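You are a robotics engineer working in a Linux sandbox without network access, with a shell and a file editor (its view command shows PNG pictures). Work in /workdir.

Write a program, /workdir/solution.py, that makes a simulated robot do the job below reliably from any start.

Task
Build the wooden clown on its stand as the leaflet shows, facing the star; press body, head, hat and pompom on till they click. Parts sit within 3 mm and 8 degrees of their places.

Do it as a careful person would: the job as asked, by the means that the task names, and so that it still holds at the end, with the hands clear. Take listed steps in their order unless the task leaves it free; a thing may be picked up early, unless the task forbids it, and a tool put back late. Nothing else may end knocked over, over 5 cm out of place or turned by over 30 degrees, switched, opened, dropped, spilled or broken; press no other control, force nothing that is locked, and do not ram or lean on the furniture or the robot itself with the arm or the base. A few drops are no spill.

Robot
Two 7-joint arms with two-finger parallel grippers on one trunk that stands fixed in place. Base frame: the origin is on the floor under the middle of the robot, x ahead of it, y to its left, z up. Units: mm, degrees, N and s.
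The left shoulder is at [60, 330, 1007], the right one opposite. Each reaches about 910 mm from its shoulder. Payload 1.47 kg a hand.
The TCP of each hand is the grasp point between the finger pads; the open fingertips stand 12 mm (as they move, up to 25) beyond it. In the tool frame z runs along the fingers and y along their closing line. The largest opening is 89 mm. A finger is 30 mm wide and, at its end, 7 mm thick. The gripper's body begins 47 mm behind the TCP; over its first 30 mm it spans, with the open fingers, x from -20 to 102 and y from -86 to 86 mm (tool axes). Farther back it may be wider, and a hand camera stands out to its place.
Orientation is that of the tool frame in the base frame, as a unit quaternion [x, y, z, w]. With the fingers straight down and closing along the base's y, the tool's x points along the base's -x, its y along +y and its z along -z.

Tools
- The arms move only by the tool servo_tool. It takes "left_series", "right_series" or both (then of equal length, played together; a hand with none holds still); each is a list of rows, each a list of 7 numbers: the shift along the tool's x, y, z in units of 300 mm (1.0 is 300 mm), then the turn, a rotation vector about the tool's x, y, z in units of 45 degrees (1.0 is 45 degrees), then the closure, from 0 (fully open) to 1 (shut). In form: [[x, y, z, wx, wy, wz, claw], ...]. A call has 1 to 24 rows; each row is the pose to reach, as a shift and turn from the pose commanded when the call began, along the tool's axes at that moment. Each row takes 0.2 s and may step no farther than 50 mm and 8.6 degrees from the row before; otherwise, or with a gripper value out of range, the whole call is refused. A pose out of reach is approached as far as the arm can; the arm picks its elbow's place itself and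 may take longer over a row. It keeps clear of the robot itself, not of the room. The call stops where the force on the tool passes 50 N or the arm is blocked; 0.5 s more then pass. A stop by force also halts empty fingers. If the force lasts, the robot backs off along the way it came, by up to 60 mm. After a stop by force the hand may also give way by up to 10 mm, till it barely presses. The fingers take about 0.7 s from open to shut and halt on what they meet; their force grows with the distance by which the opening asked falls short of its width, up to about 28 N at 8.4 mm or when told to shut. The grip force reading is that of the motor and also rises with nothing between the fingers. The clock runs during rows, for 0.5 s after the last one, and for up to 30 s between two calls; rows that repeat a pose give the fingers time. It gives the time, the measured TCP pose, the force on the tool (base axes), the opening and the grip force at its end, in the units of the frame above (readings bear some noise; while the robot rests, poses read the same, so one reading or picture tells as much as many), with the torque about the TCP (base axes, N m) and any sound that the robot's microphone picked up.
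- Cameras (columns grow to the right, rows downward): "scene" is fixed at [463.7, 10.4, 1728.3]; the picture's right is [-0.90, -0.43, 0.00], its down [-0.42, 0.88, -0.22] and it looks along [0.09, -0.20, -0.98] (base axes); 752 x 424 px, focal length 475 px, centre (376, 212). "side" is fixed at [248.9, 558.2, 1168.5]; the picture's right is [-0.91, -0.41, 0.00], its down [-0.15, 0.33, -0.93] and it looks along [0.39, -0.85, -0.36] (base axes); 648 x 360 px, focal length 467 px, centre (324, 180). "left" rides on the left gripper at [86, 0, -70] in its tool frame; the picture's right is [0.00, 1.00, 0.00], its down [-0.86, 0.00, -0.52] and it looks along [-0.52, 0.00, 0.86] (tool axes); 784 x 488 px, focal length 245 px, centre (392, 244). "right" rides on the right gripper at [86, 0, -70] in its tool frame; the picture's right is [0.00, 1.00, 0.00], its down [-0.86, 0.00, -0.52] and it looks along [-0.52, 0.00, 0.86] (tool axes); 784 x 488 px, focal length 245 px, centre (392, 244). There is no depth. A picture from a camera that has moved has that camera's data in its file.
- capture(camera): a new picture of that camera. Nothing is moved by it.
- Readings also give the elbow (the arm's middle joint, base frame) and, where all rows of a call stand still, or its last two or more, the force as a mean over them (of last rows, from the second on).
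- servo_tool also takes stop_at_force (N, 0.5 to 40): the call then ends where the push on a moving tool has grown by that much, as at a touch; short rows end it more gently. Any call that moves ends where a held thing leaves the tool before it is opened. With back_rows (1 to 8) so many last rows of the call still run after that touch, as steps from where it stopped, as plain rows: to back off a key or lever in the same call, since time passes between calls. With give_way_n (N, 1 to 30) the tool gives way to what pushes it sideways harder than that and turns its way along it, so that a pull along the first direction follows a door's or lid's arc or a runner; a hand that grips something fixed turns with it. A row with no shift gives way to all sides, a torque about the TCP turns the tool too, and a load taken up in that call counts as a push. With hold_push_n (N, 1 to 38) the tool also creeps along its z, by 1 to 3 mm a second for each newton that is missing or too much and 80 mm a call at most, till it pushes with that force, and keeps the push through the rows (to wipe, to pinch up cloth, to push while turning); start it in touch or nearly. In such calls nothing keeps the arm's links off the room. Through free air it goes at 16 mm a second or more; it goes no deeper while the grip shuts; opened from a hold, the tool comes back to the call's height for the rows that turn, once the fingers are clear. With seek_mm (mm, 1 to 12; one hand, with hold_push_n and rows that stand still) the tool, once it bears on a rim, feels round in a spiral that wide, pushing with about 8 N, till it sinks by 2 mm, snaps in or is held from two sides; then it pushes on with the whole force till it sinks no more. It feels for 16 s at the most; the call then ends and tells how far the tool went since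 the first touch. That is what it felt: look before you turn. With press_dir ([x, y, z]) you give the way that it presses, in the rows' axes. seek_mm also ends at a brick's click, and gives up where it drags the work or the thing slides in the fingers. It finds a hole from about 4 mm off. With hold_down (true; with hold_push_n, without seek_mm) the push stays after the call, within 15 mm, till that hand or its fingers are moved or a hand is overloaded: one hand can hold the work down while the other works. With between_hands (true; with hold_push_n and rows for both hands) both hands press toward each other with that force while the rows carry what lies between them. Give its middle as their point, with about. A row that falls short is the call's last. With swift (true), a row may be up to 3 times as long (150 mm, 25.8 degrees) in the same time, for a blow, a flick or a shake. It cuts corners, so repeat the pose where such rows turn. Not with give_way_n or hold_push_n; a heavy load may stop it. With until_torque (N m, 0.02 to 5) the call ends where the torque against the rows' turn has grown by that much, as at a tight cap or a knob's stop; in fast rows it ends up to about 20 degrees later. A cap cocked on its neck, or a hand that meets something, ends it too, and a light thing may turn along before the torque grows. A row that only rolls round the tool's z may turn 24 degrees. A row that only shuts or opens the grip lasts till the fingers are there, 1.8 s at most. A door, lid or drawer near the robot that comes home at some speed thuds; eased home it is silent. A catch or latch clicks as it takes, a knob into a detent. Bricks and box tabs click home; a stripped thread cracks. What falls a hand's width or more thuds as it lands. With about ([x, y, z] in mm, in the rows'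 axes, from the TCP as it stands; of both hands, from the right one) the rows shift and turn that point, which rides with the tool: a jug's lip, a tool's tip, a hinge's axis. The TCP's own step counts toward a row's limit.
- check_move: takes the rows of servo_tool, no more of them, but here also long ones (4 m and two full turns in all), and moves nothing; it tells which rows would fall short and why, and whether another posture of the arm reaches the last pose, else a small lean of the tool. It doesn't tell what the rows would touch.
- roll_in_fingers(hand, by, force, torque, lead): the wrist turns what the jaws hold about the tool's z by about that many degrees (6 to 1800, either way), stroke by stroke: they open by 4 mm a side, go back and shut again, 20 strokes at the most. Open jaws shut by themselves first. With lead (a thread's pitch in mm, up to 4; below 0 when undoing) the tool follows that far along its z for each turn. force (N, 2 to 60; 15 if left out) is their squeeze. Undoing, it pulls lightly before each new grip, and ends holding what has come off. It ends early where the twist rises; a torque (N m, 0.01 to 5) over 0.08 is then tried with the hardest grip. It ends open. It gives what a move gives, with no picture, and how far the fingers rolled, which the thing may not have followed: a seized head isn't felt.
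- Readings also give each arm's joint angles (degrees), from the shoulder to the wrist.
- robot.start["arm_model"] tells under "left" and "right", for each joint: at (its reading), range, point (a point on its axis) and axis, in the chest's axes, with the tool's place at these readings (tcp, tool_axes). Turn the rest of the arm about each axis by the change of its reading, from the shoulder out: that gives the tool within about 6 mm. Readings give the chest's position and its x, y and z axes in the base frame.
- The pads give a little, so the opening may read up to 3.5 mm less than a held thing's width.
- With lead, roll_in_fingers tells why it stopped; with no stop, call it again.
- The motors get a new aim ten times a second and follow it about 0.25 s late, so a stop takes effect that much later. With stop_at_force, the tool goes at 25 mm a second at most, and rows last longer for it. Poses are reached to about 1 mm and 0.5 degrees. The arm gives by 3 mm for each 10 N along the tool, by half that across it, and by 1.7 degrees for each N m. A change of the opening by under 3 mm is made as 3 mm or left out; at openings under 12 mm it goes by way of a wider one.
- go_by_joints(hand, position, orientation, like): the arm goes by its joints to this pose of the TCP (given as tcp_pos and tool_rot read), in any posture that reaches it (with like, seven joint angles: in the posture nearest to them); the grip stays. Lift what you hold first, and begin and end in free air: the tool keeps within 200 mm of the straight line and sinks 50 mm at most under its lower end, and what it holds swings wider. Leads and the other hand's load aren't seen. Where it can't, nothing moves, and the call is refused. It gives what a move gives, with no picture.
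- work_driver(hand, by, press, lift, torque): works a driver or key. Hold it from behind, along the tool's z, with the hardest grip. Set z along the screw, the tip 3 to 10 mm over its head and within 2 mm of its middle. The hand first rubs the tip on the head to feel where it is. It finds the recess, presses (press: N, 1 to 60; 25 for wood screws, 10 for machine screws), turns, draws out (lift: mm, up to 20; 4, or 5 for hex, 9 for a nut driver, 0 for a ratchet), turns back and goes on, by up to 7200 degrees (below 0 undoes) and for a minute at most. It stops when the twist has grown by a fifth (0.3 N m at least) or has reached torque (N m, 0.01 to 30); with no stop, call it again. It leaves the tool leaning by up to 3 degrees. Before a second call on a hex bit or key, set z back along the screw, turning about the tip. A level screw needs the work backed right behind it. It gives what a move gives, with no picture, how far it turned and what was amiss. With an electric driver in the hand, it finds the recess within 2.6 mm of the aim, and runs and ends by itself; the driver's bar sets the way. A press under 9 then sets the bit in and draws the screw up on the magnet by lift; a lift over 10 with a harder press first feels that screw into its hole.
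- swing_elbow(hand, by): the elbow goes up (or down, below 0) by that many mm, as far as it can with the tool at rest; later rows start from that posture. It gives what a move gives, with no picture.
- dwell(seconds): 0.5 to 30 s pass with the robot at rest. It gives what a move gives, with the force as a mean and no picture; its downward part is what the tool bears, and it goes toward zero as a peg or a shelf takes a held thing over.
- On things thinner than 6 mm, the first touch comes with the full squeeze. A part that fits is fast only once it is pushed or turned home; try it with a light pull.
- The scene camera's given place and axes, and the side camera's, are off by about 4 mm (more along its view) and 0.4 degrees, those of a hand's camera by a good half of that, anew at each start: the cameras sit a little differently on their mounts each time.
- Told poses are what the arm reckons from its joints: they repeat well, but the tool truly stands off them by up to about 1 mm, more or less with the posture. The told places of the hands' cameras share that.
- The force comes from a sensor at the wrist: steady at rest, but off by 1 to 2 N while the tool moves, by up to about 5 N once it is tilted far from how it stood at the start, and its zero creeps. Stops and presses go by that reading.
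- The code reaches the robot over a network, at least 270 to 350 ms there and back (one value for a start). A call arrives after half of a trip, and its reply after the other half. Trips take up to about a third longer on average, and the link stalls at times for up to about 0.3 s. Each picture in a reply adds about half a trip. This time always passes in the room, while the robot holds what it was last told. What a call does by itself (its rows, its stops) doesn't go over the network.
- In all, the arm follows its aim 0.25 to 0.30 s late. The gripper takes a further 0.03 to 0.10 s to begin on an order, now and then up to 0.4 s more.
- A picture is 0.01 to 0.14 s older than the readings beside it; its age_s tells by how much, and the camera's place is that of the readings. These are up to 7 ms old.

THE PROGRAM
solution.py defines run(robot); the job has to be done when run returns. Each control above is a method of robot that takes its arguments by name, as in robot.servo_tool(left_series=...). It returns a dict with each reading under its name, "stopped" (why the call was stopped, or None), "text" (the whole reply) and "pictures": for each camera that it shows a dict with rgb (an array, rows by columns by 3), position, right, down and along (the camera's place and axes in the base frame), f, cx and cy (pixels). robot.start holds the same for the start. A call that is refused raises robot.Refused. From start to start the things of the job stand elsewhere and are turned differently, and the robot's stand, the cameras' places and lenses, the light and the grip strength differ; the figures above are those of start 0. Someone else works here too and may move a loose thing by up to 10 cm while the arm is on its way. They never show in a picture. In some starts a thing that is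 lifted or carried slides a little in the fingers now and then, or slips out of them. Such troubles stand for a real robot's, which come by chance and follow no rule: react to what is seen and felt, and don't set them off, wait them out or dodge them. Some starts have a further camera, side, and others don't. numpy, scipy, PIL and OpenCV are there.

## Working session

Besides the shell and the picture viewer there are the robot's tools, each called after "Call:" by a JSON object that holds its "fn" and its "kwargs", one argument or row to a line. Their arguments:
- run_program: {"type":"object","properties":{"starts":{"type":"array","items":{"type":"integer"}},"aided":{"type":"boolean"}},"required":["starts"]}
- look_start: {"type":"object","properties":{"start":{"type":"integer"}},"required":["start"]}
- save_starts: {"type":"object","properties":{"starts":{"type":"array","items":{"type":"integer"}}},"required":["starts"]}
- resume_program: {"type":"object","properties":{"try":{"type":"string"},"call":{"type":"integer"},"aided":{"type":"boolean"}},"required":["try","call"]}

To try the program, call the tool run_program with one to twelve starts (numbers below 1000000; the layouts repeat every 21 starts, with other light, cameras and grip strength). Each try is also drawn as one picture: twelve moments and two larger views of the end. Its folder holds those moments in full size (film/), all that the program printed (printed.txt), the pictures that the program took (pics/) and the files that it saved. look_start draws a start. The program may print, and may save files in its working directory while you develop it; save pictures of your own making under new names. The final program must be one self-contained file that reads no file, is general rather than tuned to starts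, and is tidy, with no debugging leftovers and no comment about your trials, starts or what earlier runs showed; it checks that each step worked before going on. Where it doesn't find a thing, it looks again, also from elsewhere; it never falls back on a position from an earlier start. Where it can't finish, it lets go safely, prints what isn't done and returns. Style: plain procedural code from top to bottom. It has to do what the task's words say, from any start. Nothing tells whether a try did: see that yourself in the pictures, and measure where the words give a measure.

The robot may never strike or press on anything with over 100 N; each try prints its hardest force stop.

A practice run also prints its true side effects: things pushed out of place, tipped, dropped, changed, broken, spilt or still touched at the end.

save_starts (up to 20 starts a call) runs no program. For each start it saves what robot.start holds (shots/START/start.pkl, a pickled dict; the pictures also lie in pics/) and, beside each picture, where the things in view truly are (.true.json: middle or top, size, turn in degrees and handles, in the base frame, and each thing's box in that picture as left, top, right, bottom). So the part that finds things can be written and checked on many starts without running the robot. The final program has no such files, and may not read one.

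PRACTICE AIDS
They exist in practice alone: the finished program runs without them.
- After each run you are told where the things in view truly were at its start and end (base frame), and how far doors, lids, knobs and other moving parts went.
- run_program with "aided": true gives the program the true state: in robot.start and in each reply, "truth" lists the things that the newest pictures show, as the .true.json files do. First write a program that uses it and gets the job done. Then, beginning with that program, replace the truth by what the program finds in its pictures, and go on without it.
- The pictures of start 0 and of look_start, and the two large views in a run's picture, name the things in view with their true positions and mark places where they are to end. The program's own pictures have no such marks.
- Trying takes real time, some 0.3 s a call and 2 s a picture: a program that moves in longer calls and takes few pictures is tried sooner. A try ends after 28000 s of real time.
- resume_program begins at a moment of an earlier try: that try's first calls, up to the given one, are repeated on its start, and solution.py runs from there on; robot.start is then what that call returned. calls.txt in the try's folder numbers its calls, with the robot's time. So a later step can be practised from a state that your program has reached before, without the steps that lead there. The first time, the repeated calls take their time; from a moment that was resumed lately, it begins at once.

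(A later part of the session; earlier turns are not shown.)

```bash
cd /workdir && cat src/f_plan.py
```

```text
# ---------------------------------------------------------------- planning grips

TIP_SPOTS = ((0, 5.2), (0, 3.8), (11.2, 3.5), (-11.2, 3.5))    # on the pad: off its middle, and back from its tip
DEEP_SPOTS = ((0, 12), (0, 6), (8, 7), (-8, 7))
PINCHES = dict(     # where the pads meet a part, its width there, their closing line, an axis it may turn about, a cost
    shoe=[((0, 0, 6.5), 20.8, 0, None, 0), ((0, -9.4, 5.2), 23.0, 0, None, 0), ((0, -18.8, 5.2), 23.0, 0, None, 0.5),
          ((0, -10, 5.2), 40.9, 1, None, 2.5)],
    frill=[((0, 0, 6.5), 25.8, 0, None, 0)],
    bead=[((0, 0, 12), 25.6, 0, None, 0)],
    body=[((0, 0, 18), 58.4, 0, None, 0), ((0, 0, 18), 37.6, 1, None, 0)],
    arm=[((3, 0, 8), 15.0, 1, 0, 1.5), ((18, 0, 8), 14.2, 1, 0, 0), ((28, 0, 8), 13.6, 1, 0, 0),
         ((19.1, 0, 8), 53.8, 0, None, 1.5)],
    ruff=[((0, 0, 6.5), 53.0, 0, None, 0)],
    head=[((0, 0, 20), 46.4, 0, 2, 0)],
    hair=[((0, 0, 6.5), 44.0, 0, None, 0)],
    hat=[((0, 0, 6.5), 29.0, 0, None, 0)],
    pompom=[((0, 0, 6.5), 17.0, 0, None, 0)],
    balloon=[((0, 0, 101), 26.7, 0, None, 0), ((0, 0, 64), 4.9, 0, None, 0), ((0, 0, 45), 4.9, 0, None, 0)])
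PLAY = 8.0             # by so much the fingers open wider than a part, at least
BACK_OFF = 45.0        # from so far back along the fingers a hand comes in
HOVER = 14.0           # so high over its peg a part is lined up
LIFT = 35.0            # so high a part is raised before it is carried off
REGRIP_COST = 7.0


def grips_for(part):
    """Ways to hold a part: the tool's poses in the part's frame, the widths held, and a cost for slight holds."""
    kind, up = part['kind'], part['pose'][2, :3]
    spots = np.array(DEEP_SPOTS if kind in ('bead', 'body', 'head', 'balloon') else TIP_SPOTS, float)
    pitches = np.arange(0, 360, 15.0)
    found = []
    for middle, width, closing, axis, toll in PINCHES[kind]:
        lines = np.eye(3)[[closing]]
        if axis is not None:
            level = unit(np.cross(np.eye(3)[axis], up + 1e-3))
            lines = from_vector(np.arange(0, 180, 15.0)[:, None] * np.eye(3)[axis]) @ level
        down = np.eye(3)[2 if axis is None else axis] * -1
        axes = np.stack([np.cross(lines, down), lines, np.tile(down, (len(lines), 1))], -1)
        axes = (axes[:, None, None] @ turn('YZ', pitches[:, None], np.array([0, 180]))).reshape(-1, 3, 3)
        held = frame(np.c_[-spots[:, 0], 0 * spots[:, 0], spots[:, 1] - fingertip(width)])
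        tools = (frame(middle, axes[:, None]) @ held).reshape(-1, 4, 4)
        slight = np.tile(4 / np.minimum(15 - np.abs(spots[:, 0]), spots[:, 1]), len(axes))
        if kind == 'arm':
            pin = apply(invert(tools), MODELS[kind]['marks'])
            slight += 2 * ((np.abs(pin[..., 0]) < 17) & (pin[..., 2] < fingertip(width) + 2)).mean(1)
        fits = hand_gap(tools, width + 4, MODELS[kind]['points'][::2], 2) > 0.8
        found.append((tools[fits], np.full(fits.sum(), width), slight[fits] + toll))
    return [np.concatenate(column) for column in zip(*found)]


def odd_grips(part, count=1000):
    """Like grips_for, for a part that is hard to get at: any way from above in which the pads squeeze it squarely."""
    model = MODELS[part['kind']]
    points = model['points'][thin_out(model['points'], 2 + model['radius'] / 20)]
    tilts, lying = RNG.uniform(0, 75, count), apply(part['pose'], points)
    rolls = RNG.choice([0, 180], count) + RNG.uniform(-90, 90, count) * np.minimum(1, 12 / (tilts + 1))
    axes = aim(RNG.uniform(-90, 90, count), tilts, rolls)
    tips = lying[RNG.integers(len(points), size=(2, count))].mean(0)
    tips += (axes @ RNG.uniform((-14, 0, 0), (14, 0, 12), (count, 3))[..., None])[..., 0]
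    tips[:, 2] = np.maximum(tips[:, 2], lying[:, 2].min() + 2 + np.abs(axes[:, 2, :2]) @ (15.5, 22))
    tips, axes = apply(invert(part['pose']), tips), part['pose'][:3, :3].T @ axes
    local = apply(invert(frame(tips, axes)), points)
    margins = np.minimum(15 - np.abs(local[..., 0]), -local[..., 2])
    across = np.where((margins > 0) & (local[..., 2] > -38), local[..., 1], np.nan)
    across[:, 0] = np.where(np.isnan(across).all(1), 0, across[:, 0])
    sides = np.nanmin(across, 1), np.nanmax(across, 1)
    touching = [np.abs(across - side[:, None]) < 0.7 for side in sides]
    first, second = ((local * touch[..., None]).sum(1) / touch.sum(1)[:, None] for touch in touching)
    margins = np.minimum(*[np.where(touch, margins, 0).max(1) for touch in touching])
    widths = np.ceil((sides[1] - sides[0]) / 2) * 2
    skews = angle_between(second - first, (0, 1, 0))
    good = (margins > 3) & (skews < 22) & (widths > 3) & (widths < 70)
    tips, axes, widths = (tips + axes[:, :, 1] * (sides[0] + sides[1])[:, None] / 2)[good], axes[good], widths[good]
    tools = backed(frame(tips, axes), fingertip(widths)[:, None])
    fits = np.zeros(len(tools), bool)
    for width in np.unique(widths):
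        fits[widths == width] = hand_gap(tools[widths == width], width + 4, points, 2) > 0.8
    slight = 2 + (4 / np.maximum(margins, 1) + skews / 10)[good] + length(tips - model['middle']) / 15
    return tools[fits], widths[fits], slight[fits]


def flip(kind):
    """Turns a two-sided ring over, in its own frame."""
    return frame(2 * MODELS[kind]['middle'][2] * UP, turn('X', 180))


def alike_poses(kind, pose):
    """All the poses in which a part fills the same place."""
    if kind not in ROUND:
        return pose[None]
    up = pose[2, :3]
    spins = frame(rotation=turn('Z', np.arange(0, 360, 15.0) + (heading(up) + 90 if abs(up[2]) < 0.9 else 0)))
    return pose @ (np.r_[spins, spins @ flip(kind)] if kind in TWO_SIDED and up[2] < 0.7 else spins)


def rate(hand, tools, widths, obstacles, rise, alone=False):
    """What it costs a hand to hold something at each tool pose, to back off and to rise; and its postures."""
    costs, postures = np.full(len(tools), np.inf), np.zeros((len(tools), 7))
    wrists = backed(tools, 250)[:, :3, 3]
    near = np.flatnonzero((length(wrists - ARMS[hand]['pivots'][1]) < 740) & (room_gap(wrists) > 55))
    smear = np.concatenate([obstacles - drop * UP for drop in np.linspace(0, rise, int(rise / 5) + 2)])
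    smear = np.concatenate([obstacles, smear[thin_out(smear, 3)]])
    smear = smear[smear[:, 2] > ROOM['top']]
    for width in np.unique(widths[near]):
        live = near[widths[near] == width]
        for opening in (width, width + PLAY):
            corners = np.concatenate([piece['corners'] for piece in hand_pieces(opening)])
            live = live[room_gap(apply(tools[live], corners[:16])).min(1) > 1]
            live = live[room_gap(apply(tools[live], corners[16:])).min(1) > 3]
        if not len(live):
            continue
        joints, reached = inverse(hand, tools[live])
        live, joints = live[reached], joints[reached]
        gaps = np.full(len(live), 12.0)
        for opening in (width + PLAY, width):
            gaps = np.minimum(gaps, hand_gap(tools[live], opening, smear, 12))
            live, joints, gaps = live[gaps > 1], joints[gaps > 1], gaps[gaps > 1]
        if not len(live):
            continue
        fine = hand_gap(backed(tools[live], BACK_OFF / 2), width + PLAY, obstacles, 12) > 1
        effort, room = 0, 60
        for poses in (tools[live], backed(tools[live], BACK_OFF), shifted(tools[live], rise * UP)):
            moved, reached = inverse(hand, poses, joints, 9)
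            fine &= reached & (np.abs(moved - joints).max(1) < 40)
            effort = np.maximum(effort, strain(moved))
            room = np.minimum(room, arm_gaps(hand, moved, obstacles, None if alone else ARMS[OTHER[hand]]['parked']))
        sight = angle_between(tools[live, :3, :3] @ (-1, 0, 1), -UP)
        cost = (4 * effort + 3 * np.maximum(0, 1 - gaps / 8) ** 2 + 3 * np.maximum(0, 1 - room / 40) ** 2
                + 0.5 * (sight / 45) ** 2)
        costs[live], postures[live] = np.where(fine & (room > 8), cost, np.inf), joints
    return costs, postures


def rate_places(hand, places, grips, widths, obstacles, rise, load=None):
    """For rows of alike part poses and some grips: the least costs, with their part poses and postures.

    It costs more if the points of a load can't be brought in along the fingers.
    """
    tools = places[:, None] @ grips[None, :, None]
    shape, tools = tools.shape[:3], tools.reshape(-1, 4, 4)
    costs, postures = rate(hand, tools, np.broadcast_to(widths[:, None], shape).ravel(), obstacles, rise)
    live = np.isfinite(costs)
    if load is not None and live.any():
        swept = load - tools[live, None, None, :3, 2] * np.arange(10, 61, 10)[:, None, None]
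        costs[live] += 6 * (KDTree(obstacles).query(swept, distance_upper_bound=6)[0].min((1, 2)) < 6)
    costs = costs.reshape(shape)
    row, grip, best = np.arange(len(places))[:, None], np.arange(len(grips)), costs.argmin(2)
    return costs.min(2), places[row, best], postures.reshape(shape + (7,))[row, grip, best]


def seats_of(kind):
    return [frame(seat[:3], turn('Z', seat[3])) for seat in STEPS[kind]['seats']]


def holder_of(part):
    return next((hand for hand in HANDS if ARMS[hand]['load'] is part), None)


def obstacles_besides(part):
    return np.concatenate([points_of([thing for thing in standing_things() if thing is not part]), ROOM['clutter']])


def rate_seats(hand, part, seats, grips, widths):
    """Like rate_places, for the best of some seats.  A ring is let go just over its seat, or higher up at a cost."""
    kind, obstacles, entry = part['kind'], obstacles_besides(part), STEPS[part['kind']]['entry']
    costs, places, postures = np.full(len(grips), np.inf), np.zeros((len(grips), 4, 4)), np.zeros((len(grips), 7))
    stick = seats[0][:3, 3] + np.arange(entry + HOVER, 125, 6)[:, None] * UP if kind == 'balloon' else None
    lowest, highest = 3 * (kind in TWO_SIDED), 22 if kind == 'shoe' else (entry - 7) * (kind in LOOSE)
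    for drop in [drop for drop in (lowest, lowest + 6, 13, 22, 33) if drop <= highest]:
        toll = np.sqrt((drop - lowest) / 4) * (1 if kind in ROUND else 2.5)
        open_ = np.flatnonzero(costs > toll + 1)
        rows = np.concatenate([alike_poses(kind, shifted(seat, drop * UP)) for seat in seats])[None]
        rated = rate_places(hand, rows, grips[open_], widths[open_], obstacles, entry - drop + HOVER, stick)
        cost, place, posture = (column[0] for column in rated)
        better = cost + toll < costs[open_]
        chosen = open_[better]
        costs[chosen], places[chosen], postures[chosen] = cost[better] + toll, place[better], posture[better]
    return costs, places, postures


def free_spots(part, count):
    """Roomy spots on the table, within easy reach."""
    spots = np.mgrid[ROOM['front'] + 65:730:12, ROOM['wall'] + 110:170:12].reshape(2, -1).T
    taken = obstacles_besides(part)
    room = length(spots[:, None] - taken[thin_out(taken * [1, 1, 0], 6), :2]).min(1) - MODELS[part['kind']]['radius']
    worth = np.where(room > 8, np.minimum(room, 50) - length(spots - (600, -90)) / 12, -np.inf)
    found = []
    while len(found) < count and np.isfinite(worth.max()):
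        found.append(np.r_[spots[worth.argmax()], 0])
        worth[length(spots - found[-1][:2]) < 90] = -np.inf
    return found


def resting_places(part):
    """Rows of alike poses in which a part may be set down, and what each costs."""
    kind = part['kind']
    rests, others = [np.eye(3)] * (kind not in ('arm', 'balloon')), MODELS[kind]['rests']
    while len(others) and len(rests) < 4:
        close = angle_between(others[:, None, 2], others[:, 2]) < 25
        common = close.sum(1).argmax()
        if all(angle_between(others[common, 2], rest[2]) > 40 for rest in rests) and not (
                kind in ROUND and any(abs(others[common, 2, 2] - rest[2, 2]) < 0.3 for rest in rests)):
            rests.append(others[common])
        others = others[~close[common]]
    rows, costs = [], []
    for spot in free_spots(part, 3):
        for rest in rests:
            flat = abs(rest[2, 2]) > 0.95
            for yaw in [0] if flat and kind in ROUND else range(0, 360, 30):
                rows.append(alike_poses(kind, set_on_table(kind, turn('Z', yaw) @ rest, spot)))
                costs.append(0.0 if flat else 2.0)
    widest = max(map(len, rows), default=1)
    return np.array([np.resize(row, (widest, 4, 4)) for row in rows]).reshape(-1, widest, 4, 4), np.array(costs)


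def rate_meetings(grips, widths):
    """For each pair of grips what it costs that both hands hold the part at once."""
    gaps = np.full((len(grips), len(grips)), -1.0)
    apart = angle_between(grips[:, None, :3, 2], grips[:, :3, 2])
    for width in np.unique(widths):
        for i in np.flatnonzero(widths == width):
            others = np.flatnonzero(apart[i] > 80)
            points = hand_points(width + PLAY)
            points = apply(grips[i], points[(points[:, 2] > -12) | (np.arange(len(points)) % 4 == 0)])
            for other in np.unique(widths[others]):
                same = others[widths[others] == other]
                gaps[i, same] = hand_gap(grips[same], other + PLAY, points, 10)
    gaps = np.minimum(gaps, gaps.T)
    return np.where(gaps > 2.5, 4 * np.maximum(0, 1 - gaps / 9) ** 2 + ((apart - 150) / 60) ** 2, np.inf)


def first_holds(part, obstacles):
    """Grips, their widths, their costs as later grips, and for each hand their rating as the first grip."""
    grips, widths, slight = grips_for(part)
    hand = holder_of(part)
    if hand:
        grips, widths = np.r_[[invert(ARMS[hand]['grip'])], grips], np.r_[ARMS[hand]['width'], widths]
        costs = np.r_[0, np.full(len(slight), np.inf)]
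        return grips, widths, np.r_[np.inf, slight], {hand: [costs], OTHER[hand]: [costs + np.inf]}
    plain, rounds = len(grips), 12 + 4 * min(part.get('setbacks', 0), 4)
    picks = rate_picks(part, alike_poses(part['kind'], part['pose']), grips, widths, slight, obstacles)
    if min(picks[hand][0].min() for hand in HANDS) > 6:
        odd = [np.concatenate(column) for column in zip(*[odd_grips(part) for _ in range(rounds)])]
        more = rate_picks(part, part['pose'][None], *odd, obstacles)
        grips, widths, slight = map(np.concatenate, zip((grips, widths, slight), odd))
        picks = {hand: list(map(np.concatenate, zip(picks[hand], more[hand]))) for hand in HANDS}
    slight[plain:] = np.inf
    return grips, widths, slight, picks


def pick_cost(part, obstacles=None):
    picks = first_holds(part, obstacles_besides(part) if obstacles is None else obstacles)[3]
    return min(rating[0].min() for rating in picks.values())


def rate_picks(part, poses, grips, widths, slight, obstacles):
    """For each hand, how well some grips lift a part from where it lies.  After misses, chance has a say."""
    picks = {}
    for hand in HANDS:
        rated = rate_places(hand, poses[None], grips, widths, obstacles, LIFT)
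        costs, places, postures = (column[0] for column in rated)
        picks[hand] = [costs + slight + part.get('misses', 0) * RNG.random(len(grips)), places, postures]
    return picks


def plan_moves(part, seats, shun_hold=False):
    """The cheapest way that takes a part to a seat, by way of other grips if need be, up to where it is let go.

    A move names an action ('pick', 'pass', 'set down' or 'mount'), the hand, the grip with its
    width and, except for passing, the part's pose and the arm's posture.  If there is no way, the
    part is at most picked up.  A hold that is shunned is changed before the part is mounted.
    """
    grips, widths, slight, picks = first_holds(part, obstacles_besides(part))
    index = np.flatnonzero(np.isfinite(np.minimum(*[picks[hand][0] for hand in HANDS])))
    if not len(index):
        return []
    for regrip in (False, True):
        if regrip:
            spare = RNG.permutation(np.flatnonzero(np.isfinite(slight)))[:900]
            ranks = [picks[hand][0] for hand in HANDS] + [np.full(len(grips), np.inf) for hand in HANDS]
            for hand, rank in zip(HANDS, ranks[2:]):
                rank[spare] = rate_seats(hand, part, seats, grips[spare], widths[spare])[0] + slight[spare]
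            best = [np.argsort(rank + 1.5 * RNG.random(len(rank)))[:min(50, np.isfinite(rank).sum())] for rank in ranks]
            index = np.unique(np.concatenate(best + [spare[:50]]))
        mounts = {hand: rate_seats(hand, part, seats, grips[index], widths[index]) for hand in HANDS}
        if shun_hold:
            mounts[holder_of(part)][0][0] = np.inf
        ways = {hand: mounts[hand][0][None] for hand in HANDS}
        if regrip:
            places, tolls = resting_places(part)
            rests = {hand: rate_places(hand, places, grips[index], widths[index], obstacles_besides(part), LIFT)
                     for hand in HANDS}
            meetings = rate_meetings(grips[index], widths[index])
            for _ in range(3):
                onward = {hand: ways[hand].min(0) + slight[index] + REGRIP_COST for hand in HANDS}
                from_rest = tolls + np.minimum(*[(rests[hand][0] + onward[hand]).min(1) for hand in HANDS])
                ways = {hand: np.r_[mounts[hand][0][None], meetings.T + onward[OTHER[hand]][:, None],
                                    rests[hand][0] + from_rest[:, None]] for hand in HANDS}
        totals = np.array([picks[hand][0][index] + ways[hand].min(0) for hand in HANDS])
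        if totals.min() < REGRIP_COST + 3 * (not holder_of(part)):
            break
    if not np.isfinite(totals.min()):
        hand = min(HANDS, key=lambda hand: picks[hand][0].min())
        return [] if holder_of(part) else [move_of('pick', hand, grips, widths, picks[hand], picks[hand][0].argmin())]
    side, i = np.unravel_index(totals.argmin(), totals.shape)
    hand = HANDS[side]
    log('plan', part['kind'], hand, 'total %.1f' % totals.min(), 'first %.1f' % picks[hand][0][index[i]], 'grips', len(grips), len(index))  # DEV
    moves = [] if holder_of(part) else [move_of('pick', hand, grips, widths, picks[hand], index[i])]
    while 0 < ways[hand][:, i].argmin() <= len(index):
        hand, i = OTHER[hand], ways[hand][:, i].argmin() - 1
        moves.append(dict(action='pass', hand=hand, grip=grips[index[i]], width=widths[index[i]]))
    row = ways[hand][:, i].argmin() - 1 - len(index)
    action, rated = ('mount', mounts[hand]) if row < 0 else ('set down', [column[row] for column in rests[hand]])
    return moves + [move_of(action, hand, grips[index], widths[index], rated, i)]


def move_of(action, hand, grips, widths, rated, i):
    return dict(action=action, hand=hand, grip=grips[i], width=widths[i], place=rated[1][i], posture=rated[2][i])


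def plan_aside(part):
    """Moves that take a part out of the way in good time, if the growing clown would hem it in."""
    kind, kinds = part['kind'], list(STEPS)
    earlier = kinds[:kinds.index(kind)]
    clown = [dict(kind=each, pose=the('stand')['pose'] @ seat) for each in earlier + ['arm'] * (kind == 'arm')
             for seat in seats_of(each)]
    coming = points_of(clown + [thing for thing in known_things(part) if thing['kind'] not in earlier])
    coming = np.concatenate([coming, ROOM['clutter']])
    limit = pick_cost(part, coming) - REGRIP_COST
    if limit < 0:
        return []
    obstacles, choices = obstacles_besides(part), []
    grips, widths, _, picks = first_holds(part, obstacles)
    spots = [spot for spot in free_spots(part, 5) if length(spot[:2] - the('stand')['pose'][:2, 3]) > 120]
    axes = turn('Z', np.arange(0, 360, 20.0)) @ part['pose'][:3, :3]
    for hand in HANDS:
        index = np.argsort(picks[hand][0])[:min(40, (picks[hand][0] < limit).sum())]
        for spot in spots if len(index) else []:
            places = set_on_table(kind, axes, spot)[None]
            rated = [column[0] for column in rate_places(hand, places, grips[index], widths[index], obstacles, LIFT)]
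            totals = picks[hand][0][index] + rated[0]
            i = totals.argmin()
            choices.append((totals[i], [move_of('pick', hand, grips, widths, picks[hand], index[i]),
                                        move_of('set down', hand, grips[index], widths[index], rated, i)]))
    cost, moves = min(choices, key=lambda choice: choice[0], default=(np.inf, []))
    log('aside', kind, 'limit %.1f cost %.1f' % (limit, cost))  # DEV
    if np.isfinite(cost):
        return moves
    return [move for move in plan_shove(part, coming) if move['frees'] or np.isinf(limit)] if limit > 3 else []


def poking_axes(count, spread):
    """Tool axes that lean at random within some spread of azimuths, and the corners of the shut pads turned by them."""
    rolls = RNG.choice(4, count) * 90 + RNG.normal(0, 5, count)
    axes = aim(RNG.uniform(-spread, spread, count), RNG.uniform(0, 65, count), rolls)
    return axes, np.concatenate([piece['corners'] for piece in hand_pieces(0)[:2]]) @ np.swapaxes(axes, 1, 2)


def shoving_tools(own, way, count=1500):
    """Poses of the shut fingers for moving a part (its points) some way: behind it, or on it if it is low.

    Also gives how far each is behind the part, and a cost for narrow or glancing pushes.
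    """
    middle, bottom, across = own.mean(0), own[:, 2].min(), np.cross(UP, way)
    crest = own[(own[:, 2] - 0.1 * length((own - middle)[:, :2]) ** 2).argmax()]
    axes, corners = poking_axes(count, 110)
    on_top = RNG.random(count) < 0.5 * (crest[2] - bottom < 18)
    behind, aside = RNG.uniform((5, -12), (25, 12), (count, 2)).T * ~on_top
    rear = middle + np.c_[-behind - ((middle - own) @ way).max(), aside] @ [way, across]
    rear[:, 2] = bottom
    lowest = corners[..., 2:] < corners[..., 2:].min(1, keepdims=True) + 1.5
    tools = frame(np.where(on_top[:, None], crest, rear) + 3 * UP - (corners * lowest).sum(1) / lowest.sum(1), axes)
    costs = np.where(on_top, 3, 5 * (1 - np.abs(axes[:, :, 0] @ across)) + np.abs(aside) / 6)
    return tools, behind, np.where(on_top | (axes[:, :, 2] @ way > -0.5), costs + RNG.random(count), np.inf)


def best_stroke(own, obstacles, tools, slight, paths, on_top):
    """Of some strokes at a part (its points), each from a pose by a row of shifts, the one that a hand makes best."""
    shut, moves = np.zeros(len(tools)), []
    for hand in HANDS:
        costs, postures = rate(hand, tools, shut, np.r_[obstacles, own], 0)
        costs += slight
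        for shifts in np.swapaxes(paths, 0, 1):
            live = np.isfinite(costs)
            costs[live] += rate(hand, shifted(tools, shifts)[live], shut[live], obstacles, 0)[0] / paths.shape[1]
        i = costs.argmin()
        moves.append(dict(action='shove', cost=costs[i], hand=hand, tool=tools[i], posture=postures[i], path=paths[i],
                          on_top=on_top[i]))
    return min(moves, key=lambda move: move['cost'])


def plan_shove(part, coming):
    """The best shove, as a list of one move or none, that frees a hemmed-in part of some coming obstacles."""
    model, start, own = MODELS[part['kind']], part['pose'], points_of([part])
    obstacles, strokes, choices = obstacles_besides(part), np.arange(0, 76, 5.0), []
    near = obstacles[length(obstacles - centre_of(part)) < model['radius'] + 90]
    for way in turn('Z', np.arange(0, 360, 30.0) + heading(the('stand')['pose'][:3, 0]))[:, :, 0]:
        passed = shifted(start, strokes[:, None] * way)
        gaps = distance_to(model['core'], apply(invert(passed), near)).min(1, initial=20)
        ends = own[::10] + strokes[:, None, None] * way
        free = (gaps > min(gaps[0], 2) - 2) & (edge_gap(ends).min(1) > min(25, edge_gap(own).min() - 1))
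        stroke = strokes[np.minimum.accumulate(free & (ends[..., 0].min(1) > ROOM['front'] + 45))].max(initial=0)
        if stroke < 25:
            continue
        tools, behind, slight = shoving_tools(own, way)
        paths = np.outer(stroke + np.maximum(0, behind - 8), (0.25, 0.5, 0.75, 1))[..., None] * way
        move = best_stroke(own, obstacles, tools, slight, paths, behind == 0)
        if np.isfinite(move['cost']):
            pushed = dict(part, pose=shifted(start, stroke * way))
            cost, apart = pick_cost(pushed, coming), length(centre_of(pushed) - centre_of(the('stand')))
            move.update(cost=move['cost'] + 2 * min(15, cost) - apart / 8, frees=np.isfinite(cost))
            choices.append(move)
            log('shove', heading(way).round(), stroke, move['hand'], 'on top' * int(move['on_top']), 'cost %.1f' % move['cost'])  # DEV
    return sorted(choices, key=lambda move: move['cost'])[:1]


def plan_swivel(shoe, place, count=4000):
    """A stroke that pushes the toe of a placed shoe round its peg towards its place, clear of the other shoe."""
    side, toe, own = np.sign(shoe['seat'][0, 3]), MODELS['shoe']['pieces'][1], points_of([shoe])
    spin = side * ((side * misfit('shoe', shoe['pose'], place)[3] + 90) % 360 - 90)
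    if 'goal' in DEV: spin = spin - side * DEV['goal']; place = place @ frame(rotation=turn('Z', side * DEV.pop('goal')))  # DEV
    obstacles = np.r_[obstacles_besides(shoe), own[length((own - place[:3, 3])[:, :2]) < 11]]
    for swing in np.clip(spin, (-60, -30), (60, 30)):
        poses = place @ frame(rotation=turn('Z', spin - np.linspace(0, swing, 5)))
        toes, rim = apply(poses, toe['middle'][None])[:, 0], apply(poses[0], toe['corners'])
        slants, dips = RNG.uniform((abs(swing) / 2 - 60, 0), (60 - abs(swing) / 2, 25), (count, 2)).T
        normals = turn('ZY', heading(toes[-1] - toes[0]) + slants, dips)[:, :, 0]
        axes, corners = poking_axes(count, 180)
        tips = corners[np.arange(count), (corners * normals[:, None]).sum(2).argmax(1)]
        leads = unit(normals * [1, 1, 0])
        tools = frame(rim[(normals @ rim.T).argmin(1)] - tips - 7 * leads, axes)
        paths = 8.5 * leads[:, None] + toes - toes[0]        # a little past the touch, for the play on the peg
        move = best_stroke(own, obstacles, tools, (slants / 30) ** 2 + dips / 20, paths, np.zeros(count, bool))
        log('plan swivel', 'spin %.0f' % spin, swing, move['hand'], 'cost %.1f' % move['cost'], move['tool'][:3, 2], move['tool'][:3, 1], move['path'][0], move['path'][-1])  # DEV
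        if np.isfinite(move['cost']):
            return dict(move, place=poses[-1], whole=swing == spin)
    raise Setback('no hand gets at the shoe in its place')


def plan_touch(part, grips, widths, slight, goal):
    """The best of some grips for taking a placed part where it is, and moving it a little to a goal."""
    lying, obstacles = alike_poses(part['kind'], part['pose'])[None], obstacles_besides(part)
    change, choices = goal @ invert(part['pose']), []
    for hand in HANDS:
        rated = [column[0] for column in rate_places(hand, lying, grips, widths, obstacles, 0)]
        costs = rated[0] + slight + part.get('misses', 0) * RNG.random(len(grips))
        live = np.flatnonzero(np.isfinite(costs))
        costs[live] += rate(hand, change @ rated[1][live] @ grips[live], widths[live], obstacles, 0)[0]
        choices.append((costs.min(), move_of('pick', hand, grips, widths, rated, costs.argmin())))
    cost, move = min(choices, key=lambda choice: choice[0])
    log('plan touch', part['kind'], move['hand'], 'cost %.1f' % cost, 'tilt %.0f' % angle_between((move['place'] @ move['grip'])[:3, 2], -UP))  # DEV
    if not np.isfinite(cost):
        raise Setback('no hand gets at the %s in its place' % part['kind'])
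    return move


def pressing_grips(kind):
    """Grips of the peg on top of a part in which the lowest edges of the fingertips bear on the part."""
    height, width = CLICKING[kind]
    azimuths, tilts, rolls = np.array(np.meshgrid(np.arange(0, 1 if kind in ROUND else 360, 15.0),
                                                  np.arange(10, 51, 10.0), (0.0, 180.0))).reshape(3, -1)
    corners = np.c_[np.where(rolls == 0, -14, 14), 0 * rolls, 0 * rolls + fingertip(width)]
    grips = frame((height + 1.2) * UP, aim(azimuths, tilts, rolls)) @ frame(-corners)
    return grips, np.full(len(grips), width), tilts / 15
```

```bash
cd /workdir && sed -n 1,380p src/g_hands.py
```

```text
# ---------------------------------------------------------------- keeping track of things

STAND_LEEWAY = (np.eye(3), (2, 2, 0.3), (0.05, 0.05, 2))
CARRIER_LEEWAY = (np.eye(3), (1.5, 1.5, 1), (0.7, 0.7, 2))
PLACED_LEEWAY = (np.eye(3), (1, 1, 1.5), (2, 2, 8))
TOP_LEEWAY = (np.eye(3), (2, 2, 1), (4, 4, 3))
TOP = ('head', 'hair', 'hat', 'pompom')                         # these lean together on the neck
MARKED = (*SPINS, 'pompom')                                     # only small marks show how these lie
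PLAIN = ('stand', 'shoe', 'body', 'head', 'arm', 'balloon')     # these show a sharp outline from all sides


def the(kind):
    return next(thing for thing in THINGS if thing['kind'] == kind)


def placed_things():
    return [thing for thing in THINGS if 'seat' in thing]


def is_missing(thing):
    """Whether the last fit showed that a thing is not where it was thought to be."""
    least = 0.55 if thing['kind'] == 'stand' else 0.42 if thing['kind'] in PLAIN else 0.3
    return thing['shown'] >= 25 and thing['support'] < least


def misfit(kind, pose, place):
    """How far a part is off a place: sideways, upward, tilted, and turned about the upright."""
    off = invert(place) @ pose
    if kind in TWO_SIDED and off[2, 2] < 0:
        off = off @ flip(kind)
    return length(off[:2, 3]), off[2, 3], angle_between(off[:3, 2], UP), 0.0 if kind in ROUND else heading(off[:3, 0])


def aligned(kind, place, pose):
    """A place, turned as a round part already is."""
    if kind not in ROUND:
        return place
    place = place @ flip(kind) if kind in TWO_SIDED and pose[2, 2] < 0 else place
    return place @ frame(rotation=turn('Z', to_vector(place[:3, :3].T @ pose[:3, :3])[2]))


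def place_of(kind, seat):
    """Where a seat is now: on what carries it, and turned as the stand has it."""
    carrier = the(STEPS[kind]['carrier'])
    if carrier['kind'] in SLABS:
        return carrier['pose'] @ seat
    return frame((carrier['pose'] @ invert(carrier['seat']) @ seat)[:3, 3], (the('stand')['pose'] @ seat)[:3, :3])


def views_of(spot, slopes, things=()):
    """Close pictures of a spot from several sides, each at its own angle from straight down."""
    pictures = []
    for hand in sorted(HANDS, key=lambda hand: length(spot - ARMS[hand]['pivots'][0])):
        if ARMS[hand]['load'] is None and len(pictures) < len(slopes):
            park(OTHER[hand])
            for i, slope in list(enumerate(slopes))[len(pictures):]:
                azimuth = heading(spot - ARMS[hand]['pivots'][0]) + (-45, 45, 0)[i % 3]
                try:
                    pictures.append(watch(hand, spot, aim(azimuth, slope)[:, 2], things, pictures))
                except NoWay:
                    break
    return pictures


def check_presence(thing, picture):
    """Fits a thing to a new picture, if it is about where it was; else it counts as lost."""
    former = dict(thing)
    axes, shifts, turns = leeway_at_rest(thing)
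    leeway = (axes, np.minimum(shifts, (4, 4, 0.4)), np.minimum(turns, (1.5, 1.5, 6)))
    fit([picture], [thing], [leeway], known_things(thing), anchor=picture['hand'])
    moved = length(centre_of(thing) - centre_of(former))
    log('still there?', thing['kind'], 'support %.2f of %d moved' % (thing['support'], thing['shown']), centre_of(thing) - centre_of(former), to_vector(thing['pose'][:3, :3] @ former['pose'][:3, :3].T), truth_error(thing))  # DEV
    if is_missing(thing) or moved > 8:
        thing.update(pose=former['pose'], lost='seat' not in thing, looked=False)
        raise Setback('the %s is not where it was' % thing['kind'])
    if thing['kind'] == 'stand':
        move_stand(former['pose'])


def move_stand(former, but=()):
    """Carries the placed parts along with the stand."""
    for thing in placed_things():
        if all(thing is not other for other in but):
            thing['pose'] = the('stand')['pose'] @ invert(former) @ thing['pose']


def inspect(part):
    """Looks closely at how a loose part lies."""
    kind = part['kind']
    slopes = (62, 62, 62) if kind == 'shoe' else (55, 55, 10)[:2 + (kind in MARKED)]
    pictures = views_of(centre_of(part), slopes, [part])
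    part['looked'] = True
    if pictures:
        around = known_things(part)
        rival = look_for(pictures, kind, around, centre_of(part), 25, anywhere=True)
        best = refine(pictures, dict(part), around)
        if rival and rival['score'] > best['score'] + 0.05 * (kind not in LYING):
            best = rival
        if kind in LYING:
            best = best_spin(pictures, best, around, MODELS[kind]['rests'])
        if kind == 'pompom':
            best['pose'] = set_on_table(kind, np.eye(3), centre_of(best), anywhere=True)
            turn_to_tufts(pictures, refine(pictures, best, around), around, 0.5 if part.get('fallen') else 1.0)
            refine(pictures, best, around)
        best = settle(pictures, best, around)
        part.update(pose=best['pose'], score=best['score'], lost=best['score'] < SURE[kind] - 0.3)
        log('inspected', kind, 'score %.2f' % best['score'], truth_error(part))  # DEV


def search(thing, pictures, near, reach):
    """Looks for a lost thing in some pictures, and closer at a doubtful find; tells whether it is found."""
    kind, former = thing['kind'], thing['pose']
    around = [other for other in known_things(thing) if kind != 'stand' or 'seat' not in other]
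    finds = []
    for anywhere in (False, True)[:1 + (kind != 'stand')]:
        finds += filter(None, [look_for(pictures, kind, around, near, reach, anywhere, 10)])
        if finds and finds[0]['score'] > SURE[kind] and not thing.get('fallen'):
            break
    finds.sort(key=lambda find: -find['score'] - 0.05 * (find['pose'][2, 2] > 0.999))
    for i, find in enumerate(finds):
        fresh = i == 0 or length(centre_of(find) - centre_of(finds[0])) > 25
        if SURE[kind] - 0.55 < find['score'] < SURE[kind] and kind != 'stand' and fresh:
            THINGS.append(find)
            try:
                inspect(find)
            finally:
                THINGS.pop()
        if fresh and find['score'] > SURE[kind] - (0.3 if kind == 'stand' else 0.2):
            log('found again', kind, centre_of(find), 'score %.2f' % find['score'], truth_error(find))  # DEV
            thing.update(pose=find['pose'], score=find['score'], lost=False, looked=find.get('looked', False))
            if 'seat' in thing and misfit(kind, thing['pose'], place_of(kind, thing['seat']))[0] > 4:
                del thing['seat']
            if kind == 'stand' and former is not None:
                move_stand(former)
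            return True
    return False


def find_again(thing):
    """Looks for a lost thing: near where it was, keeping above wherever it may be now, then all over the table."""
    clutter = ROOM['clutter']
    try:
        if thing['pose'] is not None:
            spot = centre_of(thing) * [1, 1, 0] + (ROOM['top'] + 10) * UP
            tall = points_of([thing] + placed_things() * (thing['kind'] == 'stand'))[:, 2].max()
            lid = spot + np.mgrid[-130:131:13, -130:131:13, 0:1].reshape(3, -1).T
            lid[:, 2] = tall = ROOM['top'] + 45 if thing.get('fallen') else tall
            for arm in ARMS.values():
                lid = lid[distance_to(hand_pieces(arm['opening']), apply(invert(arm['pose']), lid)) > 30]
            ROOM['clutter'] = np.r_[clutter, lid[length(lid[:, :2] - spot[:2]) < 135]]
            pictures = views_of(spot * [1, 1, 0] + (tall + 30) * UP, (25, 25, 10))
            ROOM['clutter'] = clutter
            if search(thing, pictures, spot, 190):
                return
        empty_hands()
        if not search(thing, sweep(25), np.zeros(3), np.inf):
            thing.update(lost='seat' not in thing, searches=thing.get('searches', 0) + 1)
            raise Setback('the %s is nowhere to be seen' % thing['kind'])
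    finally:
        if not thing['lost']:
            clutter = clutter[distance_to(MODELS[thing['kind']]['core'], apply(invert(thing['pose']), clutter)) > 12]
        ROOM['clutter'] = clutter


def hold_leeway(hand, slide=1.0, twist=1.0):
    """How far a held part may be off, in units of a snug hold.  It slides down the pads, along the first axis."""
    across = ARMS[hand]['pose'][:3, 1]
    down = unit(across * across[2] - UP + 0.01 * ARMS[hand]['pose'][:3, 2])
    return (np.stack([down, across, np.cross(down, across)], 1), (1.1 * slide, 0.5, 0.7 + 0.4 * twist),
            (0.5 + 0.7 * twist, 1.2 * twist, 0.5 + 0.7 * twist))


def slid_pose(hand, pictures):
    """Of the poses to which a held part may have slid, the one that best agrees with the pictures."""
    arm, count = ARMS[hand], 400
    grips, pads = arm['grip'][None], frame((fingertip(arm['opening']) - 6) * UP)
    for scale in (1, 0.6, 0.3, 0.15):
        steps = RNG.normal(0, scale, (count, 6)) * (4, 0.3, 4, 4, 18, 4)
        grips = pads @ frame(steps[:, :3], from_vector(steps[:, 3:])) @ invert(pads) @ np.resize(grips, (count, 4, 4))
        grips = grips[np.argsort(-likeness(pictures, arm['load']['kind'], arm['pose'] @ grips))[:10]]
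    return arm['pose'] @ grips[0]


def measure_hold(hand, pictures, steady=False):
    """Finds how a part sits in a hand, and tells whether it has slid much.

    Only a clear slide counts in a single picture, or if the hold is steady: just seen from all sides.
    """
    arm = ARMS[hand]
    part, around = arm['load'], known_things(arm['load'])
    kind, settled = part['kind'], arm['pose'] @ arm['settled']
    best = snug = dict(part, pose=settled, steady=steady)
    refine(pictures, snug, around, (4, 3, 2, 2), hand, hold_leeway(hand))
    margin = (0.03 if kind in PLAIN else 0.08) * (1 + (len(pictures) == 1)) + 0.08 * steady
    rivals = [(shifted(settled, 4 * hold_leeway(hand)[0][:, 0]), 1), (part['pose'], 6)]
    if kind == 'pompom':
        turned = dict(snug)
        if turn_to_tufts(pictures, turned, around, 0.8):
            best, rivals = refine(pictures, turned, around, (4, 3, 2, 2), hand, hold_leeway(hand, 2, 6)), []
    elif snug['support'] < 0.7:
        rivals.append((slid_pose(hand, pictures), 6))
    for pose, twist in rivals:
        rival = dict(part, pose=pose, steady=steady)
        refine(pictures, rival, around, (8, 6, 4, 3, 2), hand, hold_leeway(hand, 3, twist))
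        log('  rival score %.2f support %.2f against %.2f %.2f' % (rival['score'], rival['support'], best['score'], best['support']), truth_error(rival))  # DEV
        if rival['support'] > max(best['support'] + margin, 0.5) and rival['score'] > best['score']:
            best = rival
    tilt, spin = misfit(kind, best['pose'], part['pose'])[2:]
    slid = length(centre_of(best) - centre_of(part)) > 4 or max(tilt, abs(spin)) > 11
    change = invert(arm['pose']) @ best['pose'] @ invert(arm['grip'])  # DEV
    log('hold', kind, len(pictures), 'support %.2f of %d score %.2f' % (best['support'], best['shown'], best['score']), 'shift', (centre_of(best) - centre_of(part)) @ arm['pose'][:3, :3], 'turn', to_vector(change[:3, :3]), truth_error(best), 'LOOSE' * (best is not snug), 'SLID' * int(slid), 'marked %.2f' % best.get('marked', 0) if kind in SPINS else '')  # DEV
    if is_missing(best):
        carry_loads(take_readings(LINK['robot'].dwell(seconds=1.5)))
        if abs(arm['opening'] - arm['width']) > 4 or len(pictures) > 1 and best['support'] < 0.2:
            put_away(hand)
            raise Setback('the %s is not seen in the %s hand' % (kind, hand))
    elif best is not snug or len(pictures) > 1:
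        arm['grip'], part['pose'] = invert(arm['pose']) @ best['pose'], best['pose']
        if best is not snug or len(pictures) > 2:
            arm['settled'] = arm['grip']
        return slid
    return False


def check_hold(hand, pictures, steady=False):
    if measure_hold(hand, pictures, steady):
        raise Setback('the %s has slid in the fingers' % ARMS[hand]['load']['kind'])


def measure_seat(part, seat, pictures, hand, steady=False):
    """Fits a part with the stand and with what carries it; gives its seat in the base frame, as a hand reckons.

    Stand and carrier are given little leeway if they are steady: just seen from all sides.
    """
    stand, carrier = the('stand'), the(STEPS[part['kind']]['carrier'])
    things = [part, stand] + [carrier] * (carrier is not stand)
    leeways = [hold_leeway(hand) if holder_of(part) else PLACED_LEEWAY]
    for axes, *sizes in (STAND_LEEWAY, CARRIER_LEEWAY):
        leeways.append((axes, *np.multiply(sizes, 0.15 if steady else 1)))
    formers = [thing['pose'] for thing in things]
    fit(pictures, things, leeways[:len(things)], known_things(*things), (6, 4, 3, 2, 2), hand)
    log('  fitted', ' '.join('%s %.2f/%d %s' % (t['kind'], t['support'], t['shown'], truth_error(t)) for t in things), 'spread', part.get('spread', np.zeros(6)).round(1))  # DEV
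    if is_missing(carrier):
        if stand['support'] < 0.6:
            for thing, pose in zip(things, formers):
                thing['pose'] = pose
            stand['lost'] = True
            raise Setback('the stand is not where it was')
        things.pop()['pose'] = formers[2]
    move_stand(formers[1], things)
    if holder_of(part):
        ARMS[hand]['grip'] = invert(ARMS[hand]['pose']) @ part['pose']
    return place_of(part['kind'], seat)


def joined(name, kinds, pivot):
    """Some things as one, the way the leaflet has them, with the stand's frame as its own."""
    seats = {kind: the(kind).get('seat', frame()) for kind in kinds}
    pieces = [solid(piece['colours'], apply(seats[kind], piece['corners']), piece['weight'], piece['rough'])
              for kind in kinds for piece in MODELS[kind]['pieces']]
    MODELS[name] = dict(pieces=pieces, middle=pivot)
    return dict(kind=name, pose=the('stand')['pose'])


def measure_lean(pictures):
    """Fits the head with all that it carries, as it leans on the neck; tells how far the pompom stands off for that."""
    base, top = joined('base', ('stand', 'body'), 0 * UP), joined('top', TOP, 128 * UP)
    around = [thing for thing in known_things() if thing['kind'] not in ('stand', 'body', *TOP)]
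    fit(pictures, [base, top], [STAND_LEEWAY, TOP_LEEWAY], around, (10, 6, 4, 3, 2, 2), pictures[0]['hand'])
    log('  lean', apply(invert(base['pose']) @ top['pose'], 204 * UP[None])[0], 'supports %.2f/%d %.2f/%d' % (base['support'], base['shown'], top['support'], top['shown']), 'TRUE', true_seat(the('pompom')))  # DEV
    if min(base['support'], top['support']) < 0.4:
        return 0.0
    former, the('stand')['pose'] = the('stand')['pose'], base['pose']
    move_stand(former)
    for kind in TOP:
        the(kind)['pose'] = top['pose'] @ the(kind)['seat']
    return length(apply(invert(base['pose']) @ top['pose'], 204 * UP[None])[0, :2])


def hanging_pose(kind, place, pictures):
    """Of the poses in which a part may hang on its peg, the one that best agrees with the pictures."""
    count, entry = 500, STEPS[kind]['entry']
    steps = np.c_[RNG.uniform(0, entry, count), RNG.normal(0, 3, (count, 2)), RNG.uniform(-180, 180, count)]
    steps[::2, 0] = 0
    for scale in (1, 0.4, 0):
        poses = place @ frame(np.clip(steps[:, :1], 0, entry + 2) * UP, turn('XYZ', *steps[:, 1:].T))
        order = np.argsort(-likeness(pictures, kind, poses))
        steps = steps[order[np.arange(count) % 10]] + RNG.normal(0, scale, (count, 4)) * (3, 3, 3, 8)
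    return poses[order[0]]


def tip_is_bare(place, pictures):
    """Whether the pictures from above show the tip of the hat at the place where the pompom should cover it."""
    points, shares = apply(place, np.mgrid[-1:2:2, -1:2:2, 1:6:2].reshape(3, -1).T), []
    for picture in pictures:
        index, seen = index_at(picture, points)
        seen &= picture['pose'][2, 3] > place[2, 3]
        shares += list(MODELS['colours'][index[seen]][:, MAIN_COLOURS['hat']].sum(1))
    return sum(shares) > 0.35 * len(shares)


def judge_seat(part, pictures):
    """Notes as a placed part's fault what the pictures show to be wrong with it; more lenient after each correction."""
    kind, hand, around = part['kind'], pictures[0]['hand'], known_things(part)
    lean = measure_lean(pictures) if kind == 'pompom' and all('seat' in the(each) for each in TOP) else 0
    part['pose'] = place_of(kind, part['seat'])
    place = measure_seat(part, part['seat'], pictures, hand)
    if part['support'] < 0.75:
        rival = dict(kind=kind, pose=hanging_pose(kind, place, pictures))
        refine(pictures, rival, around, (4, 3, 2, 2), hand, (np.eye(3), (1, 1, 2), (4, 4, 8)))
        log('  hanging support %.2f against %.2f' % (rival['support'], part['support']), truth_error(rival))  # DEV
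        if rival['support'] > max(part['support'] + 0.1, 0.5):
            part.update(pose=rival['pose'], support=rival['support'])
    if kind == 'head' and spin_to_marks(pictures, part, around):
        refine(pictures, part, around, (4, 3, 2, 2), hand, PLACED_LEEWAY)
    side, height, tilt, spin = misfit(kind, part['pose'], place)
    leniency = min(part.get('corrections', 0), 3)
    if (tip_is_bare(place, pictures) if kind == 'pompom' else is_missing(part)) or side > 4 or tilt > 25:
        part['fault'] = 'is off its peg'
    elif abs(spin) > 3.5 + (0.5 if kind == 'arm' else 1.0) * leniency:
        part['fault'] = 'sits askew'
    elif kind == 'head' and part['marked'] < 0.25 and not leniency:
        part['fault'] = 'is not checked'
    elif kind in CLICKING and not part['clicked']:
        part['fault'] = 'has not clicked'
    elif height > (2.8 if kind in ('arm', 'balloon') else 2.1) + 0.3 * leniency:
        part['fault'] = 'sits askew'
    elif lean > 1.7 + 0.3 * leniency:
        part['fault'] = 'leans'
    else:
        part['fault'] = None
    log('SEAT', kind, 'side %.1f height %.1f tilt %.1f spin %.1f' % (side, height, tilt, spin), part['fault'], 'TRUE', true_seat(part))  # DEV
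    return place


# ---------------------------------------------------------------- handling

def go_to(hand, pose, posture):
    joints, reached = inverse(hand, pose, posture, 14)
    if not reached[0]:
        raise Setback('the %s arm does not reach' % hand)
    travel(hand, joints[0])


def feel_to(hand, goal, force=6.0, stride=5.0):
    """Moves the tool straight to a pose, or till it touches, and leaves no push; tells how far it stays short."""
    arm = ARMS[hand]
    free = arm['force']
    for _ in range(4):
        before = arm['pose'][:3, 3]
        stopped = glide(hand, [goal], stride, stop_at_force=force)['stopped']
        short = (goal - arm['pose'])[:3, 3]
        if not stopped or length(arm['pose'][:3, 3] - before) < 1.5:
            break
    if not stopped and length(short) > 1.2 and (free - arm['force']) @ unit(short) > 1.5:
        glide(hand, [shifted(arm['pose'], -0.8 * short)])
    return length(short)


def press(hand):
    """Pushes straight down, harder and harder, until a click is heard or the hand slides; then eases off."""
    arm, clicks = ARMS[hand], LINK['clicks']
    start, free, asked = arm['pose'][:3, 3], arm['force'], np.zeros(3)
    for _ in range(24):
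        step = -2.2 * UP + 0.3 * (arm['force'] - free) * [1, 1, 0]
        if glide(hand, [shifted(arm['pose'], step)], rest=1)['stopped']:
            return
        asked += step
        if LINK['clicks'] > clicks or start[2] - arm['pose'][2, 3] > 5.5 or (arm['force'] - free)[2] > 43:
            break
    log('pressed', 'F', arm['force'] - free, 'moved', arm['pose'][:3, 3] - start, 'asked', asked, 'CLICK' * (LINK['clicks'] > clicks))  # DEV
    glide(hand, [shifted(arm['pose'], 0.92 * (arm['pose'][:3, 3] - start - asked))], 6)


def roomy_opening(tool, width, obstacles):
    """The widest useful opening that leaves the fingers as much room as a narrow one."""
    openings = [min(width + extra, FULL_OPENING) for extra in (PLAY, 14, 22)]
    gaps = [min(hand_gap(np.array([tool, backed(tool, 20)]), opening, obstacles, 5).min(),
                room_gap(apply(tool, hand_points(opening))).min() + 3) for opening in openings]
    return [opening for opening, gap in zip(openings, gaps) if gap >= min(gaps[0], 4)][-1]
```

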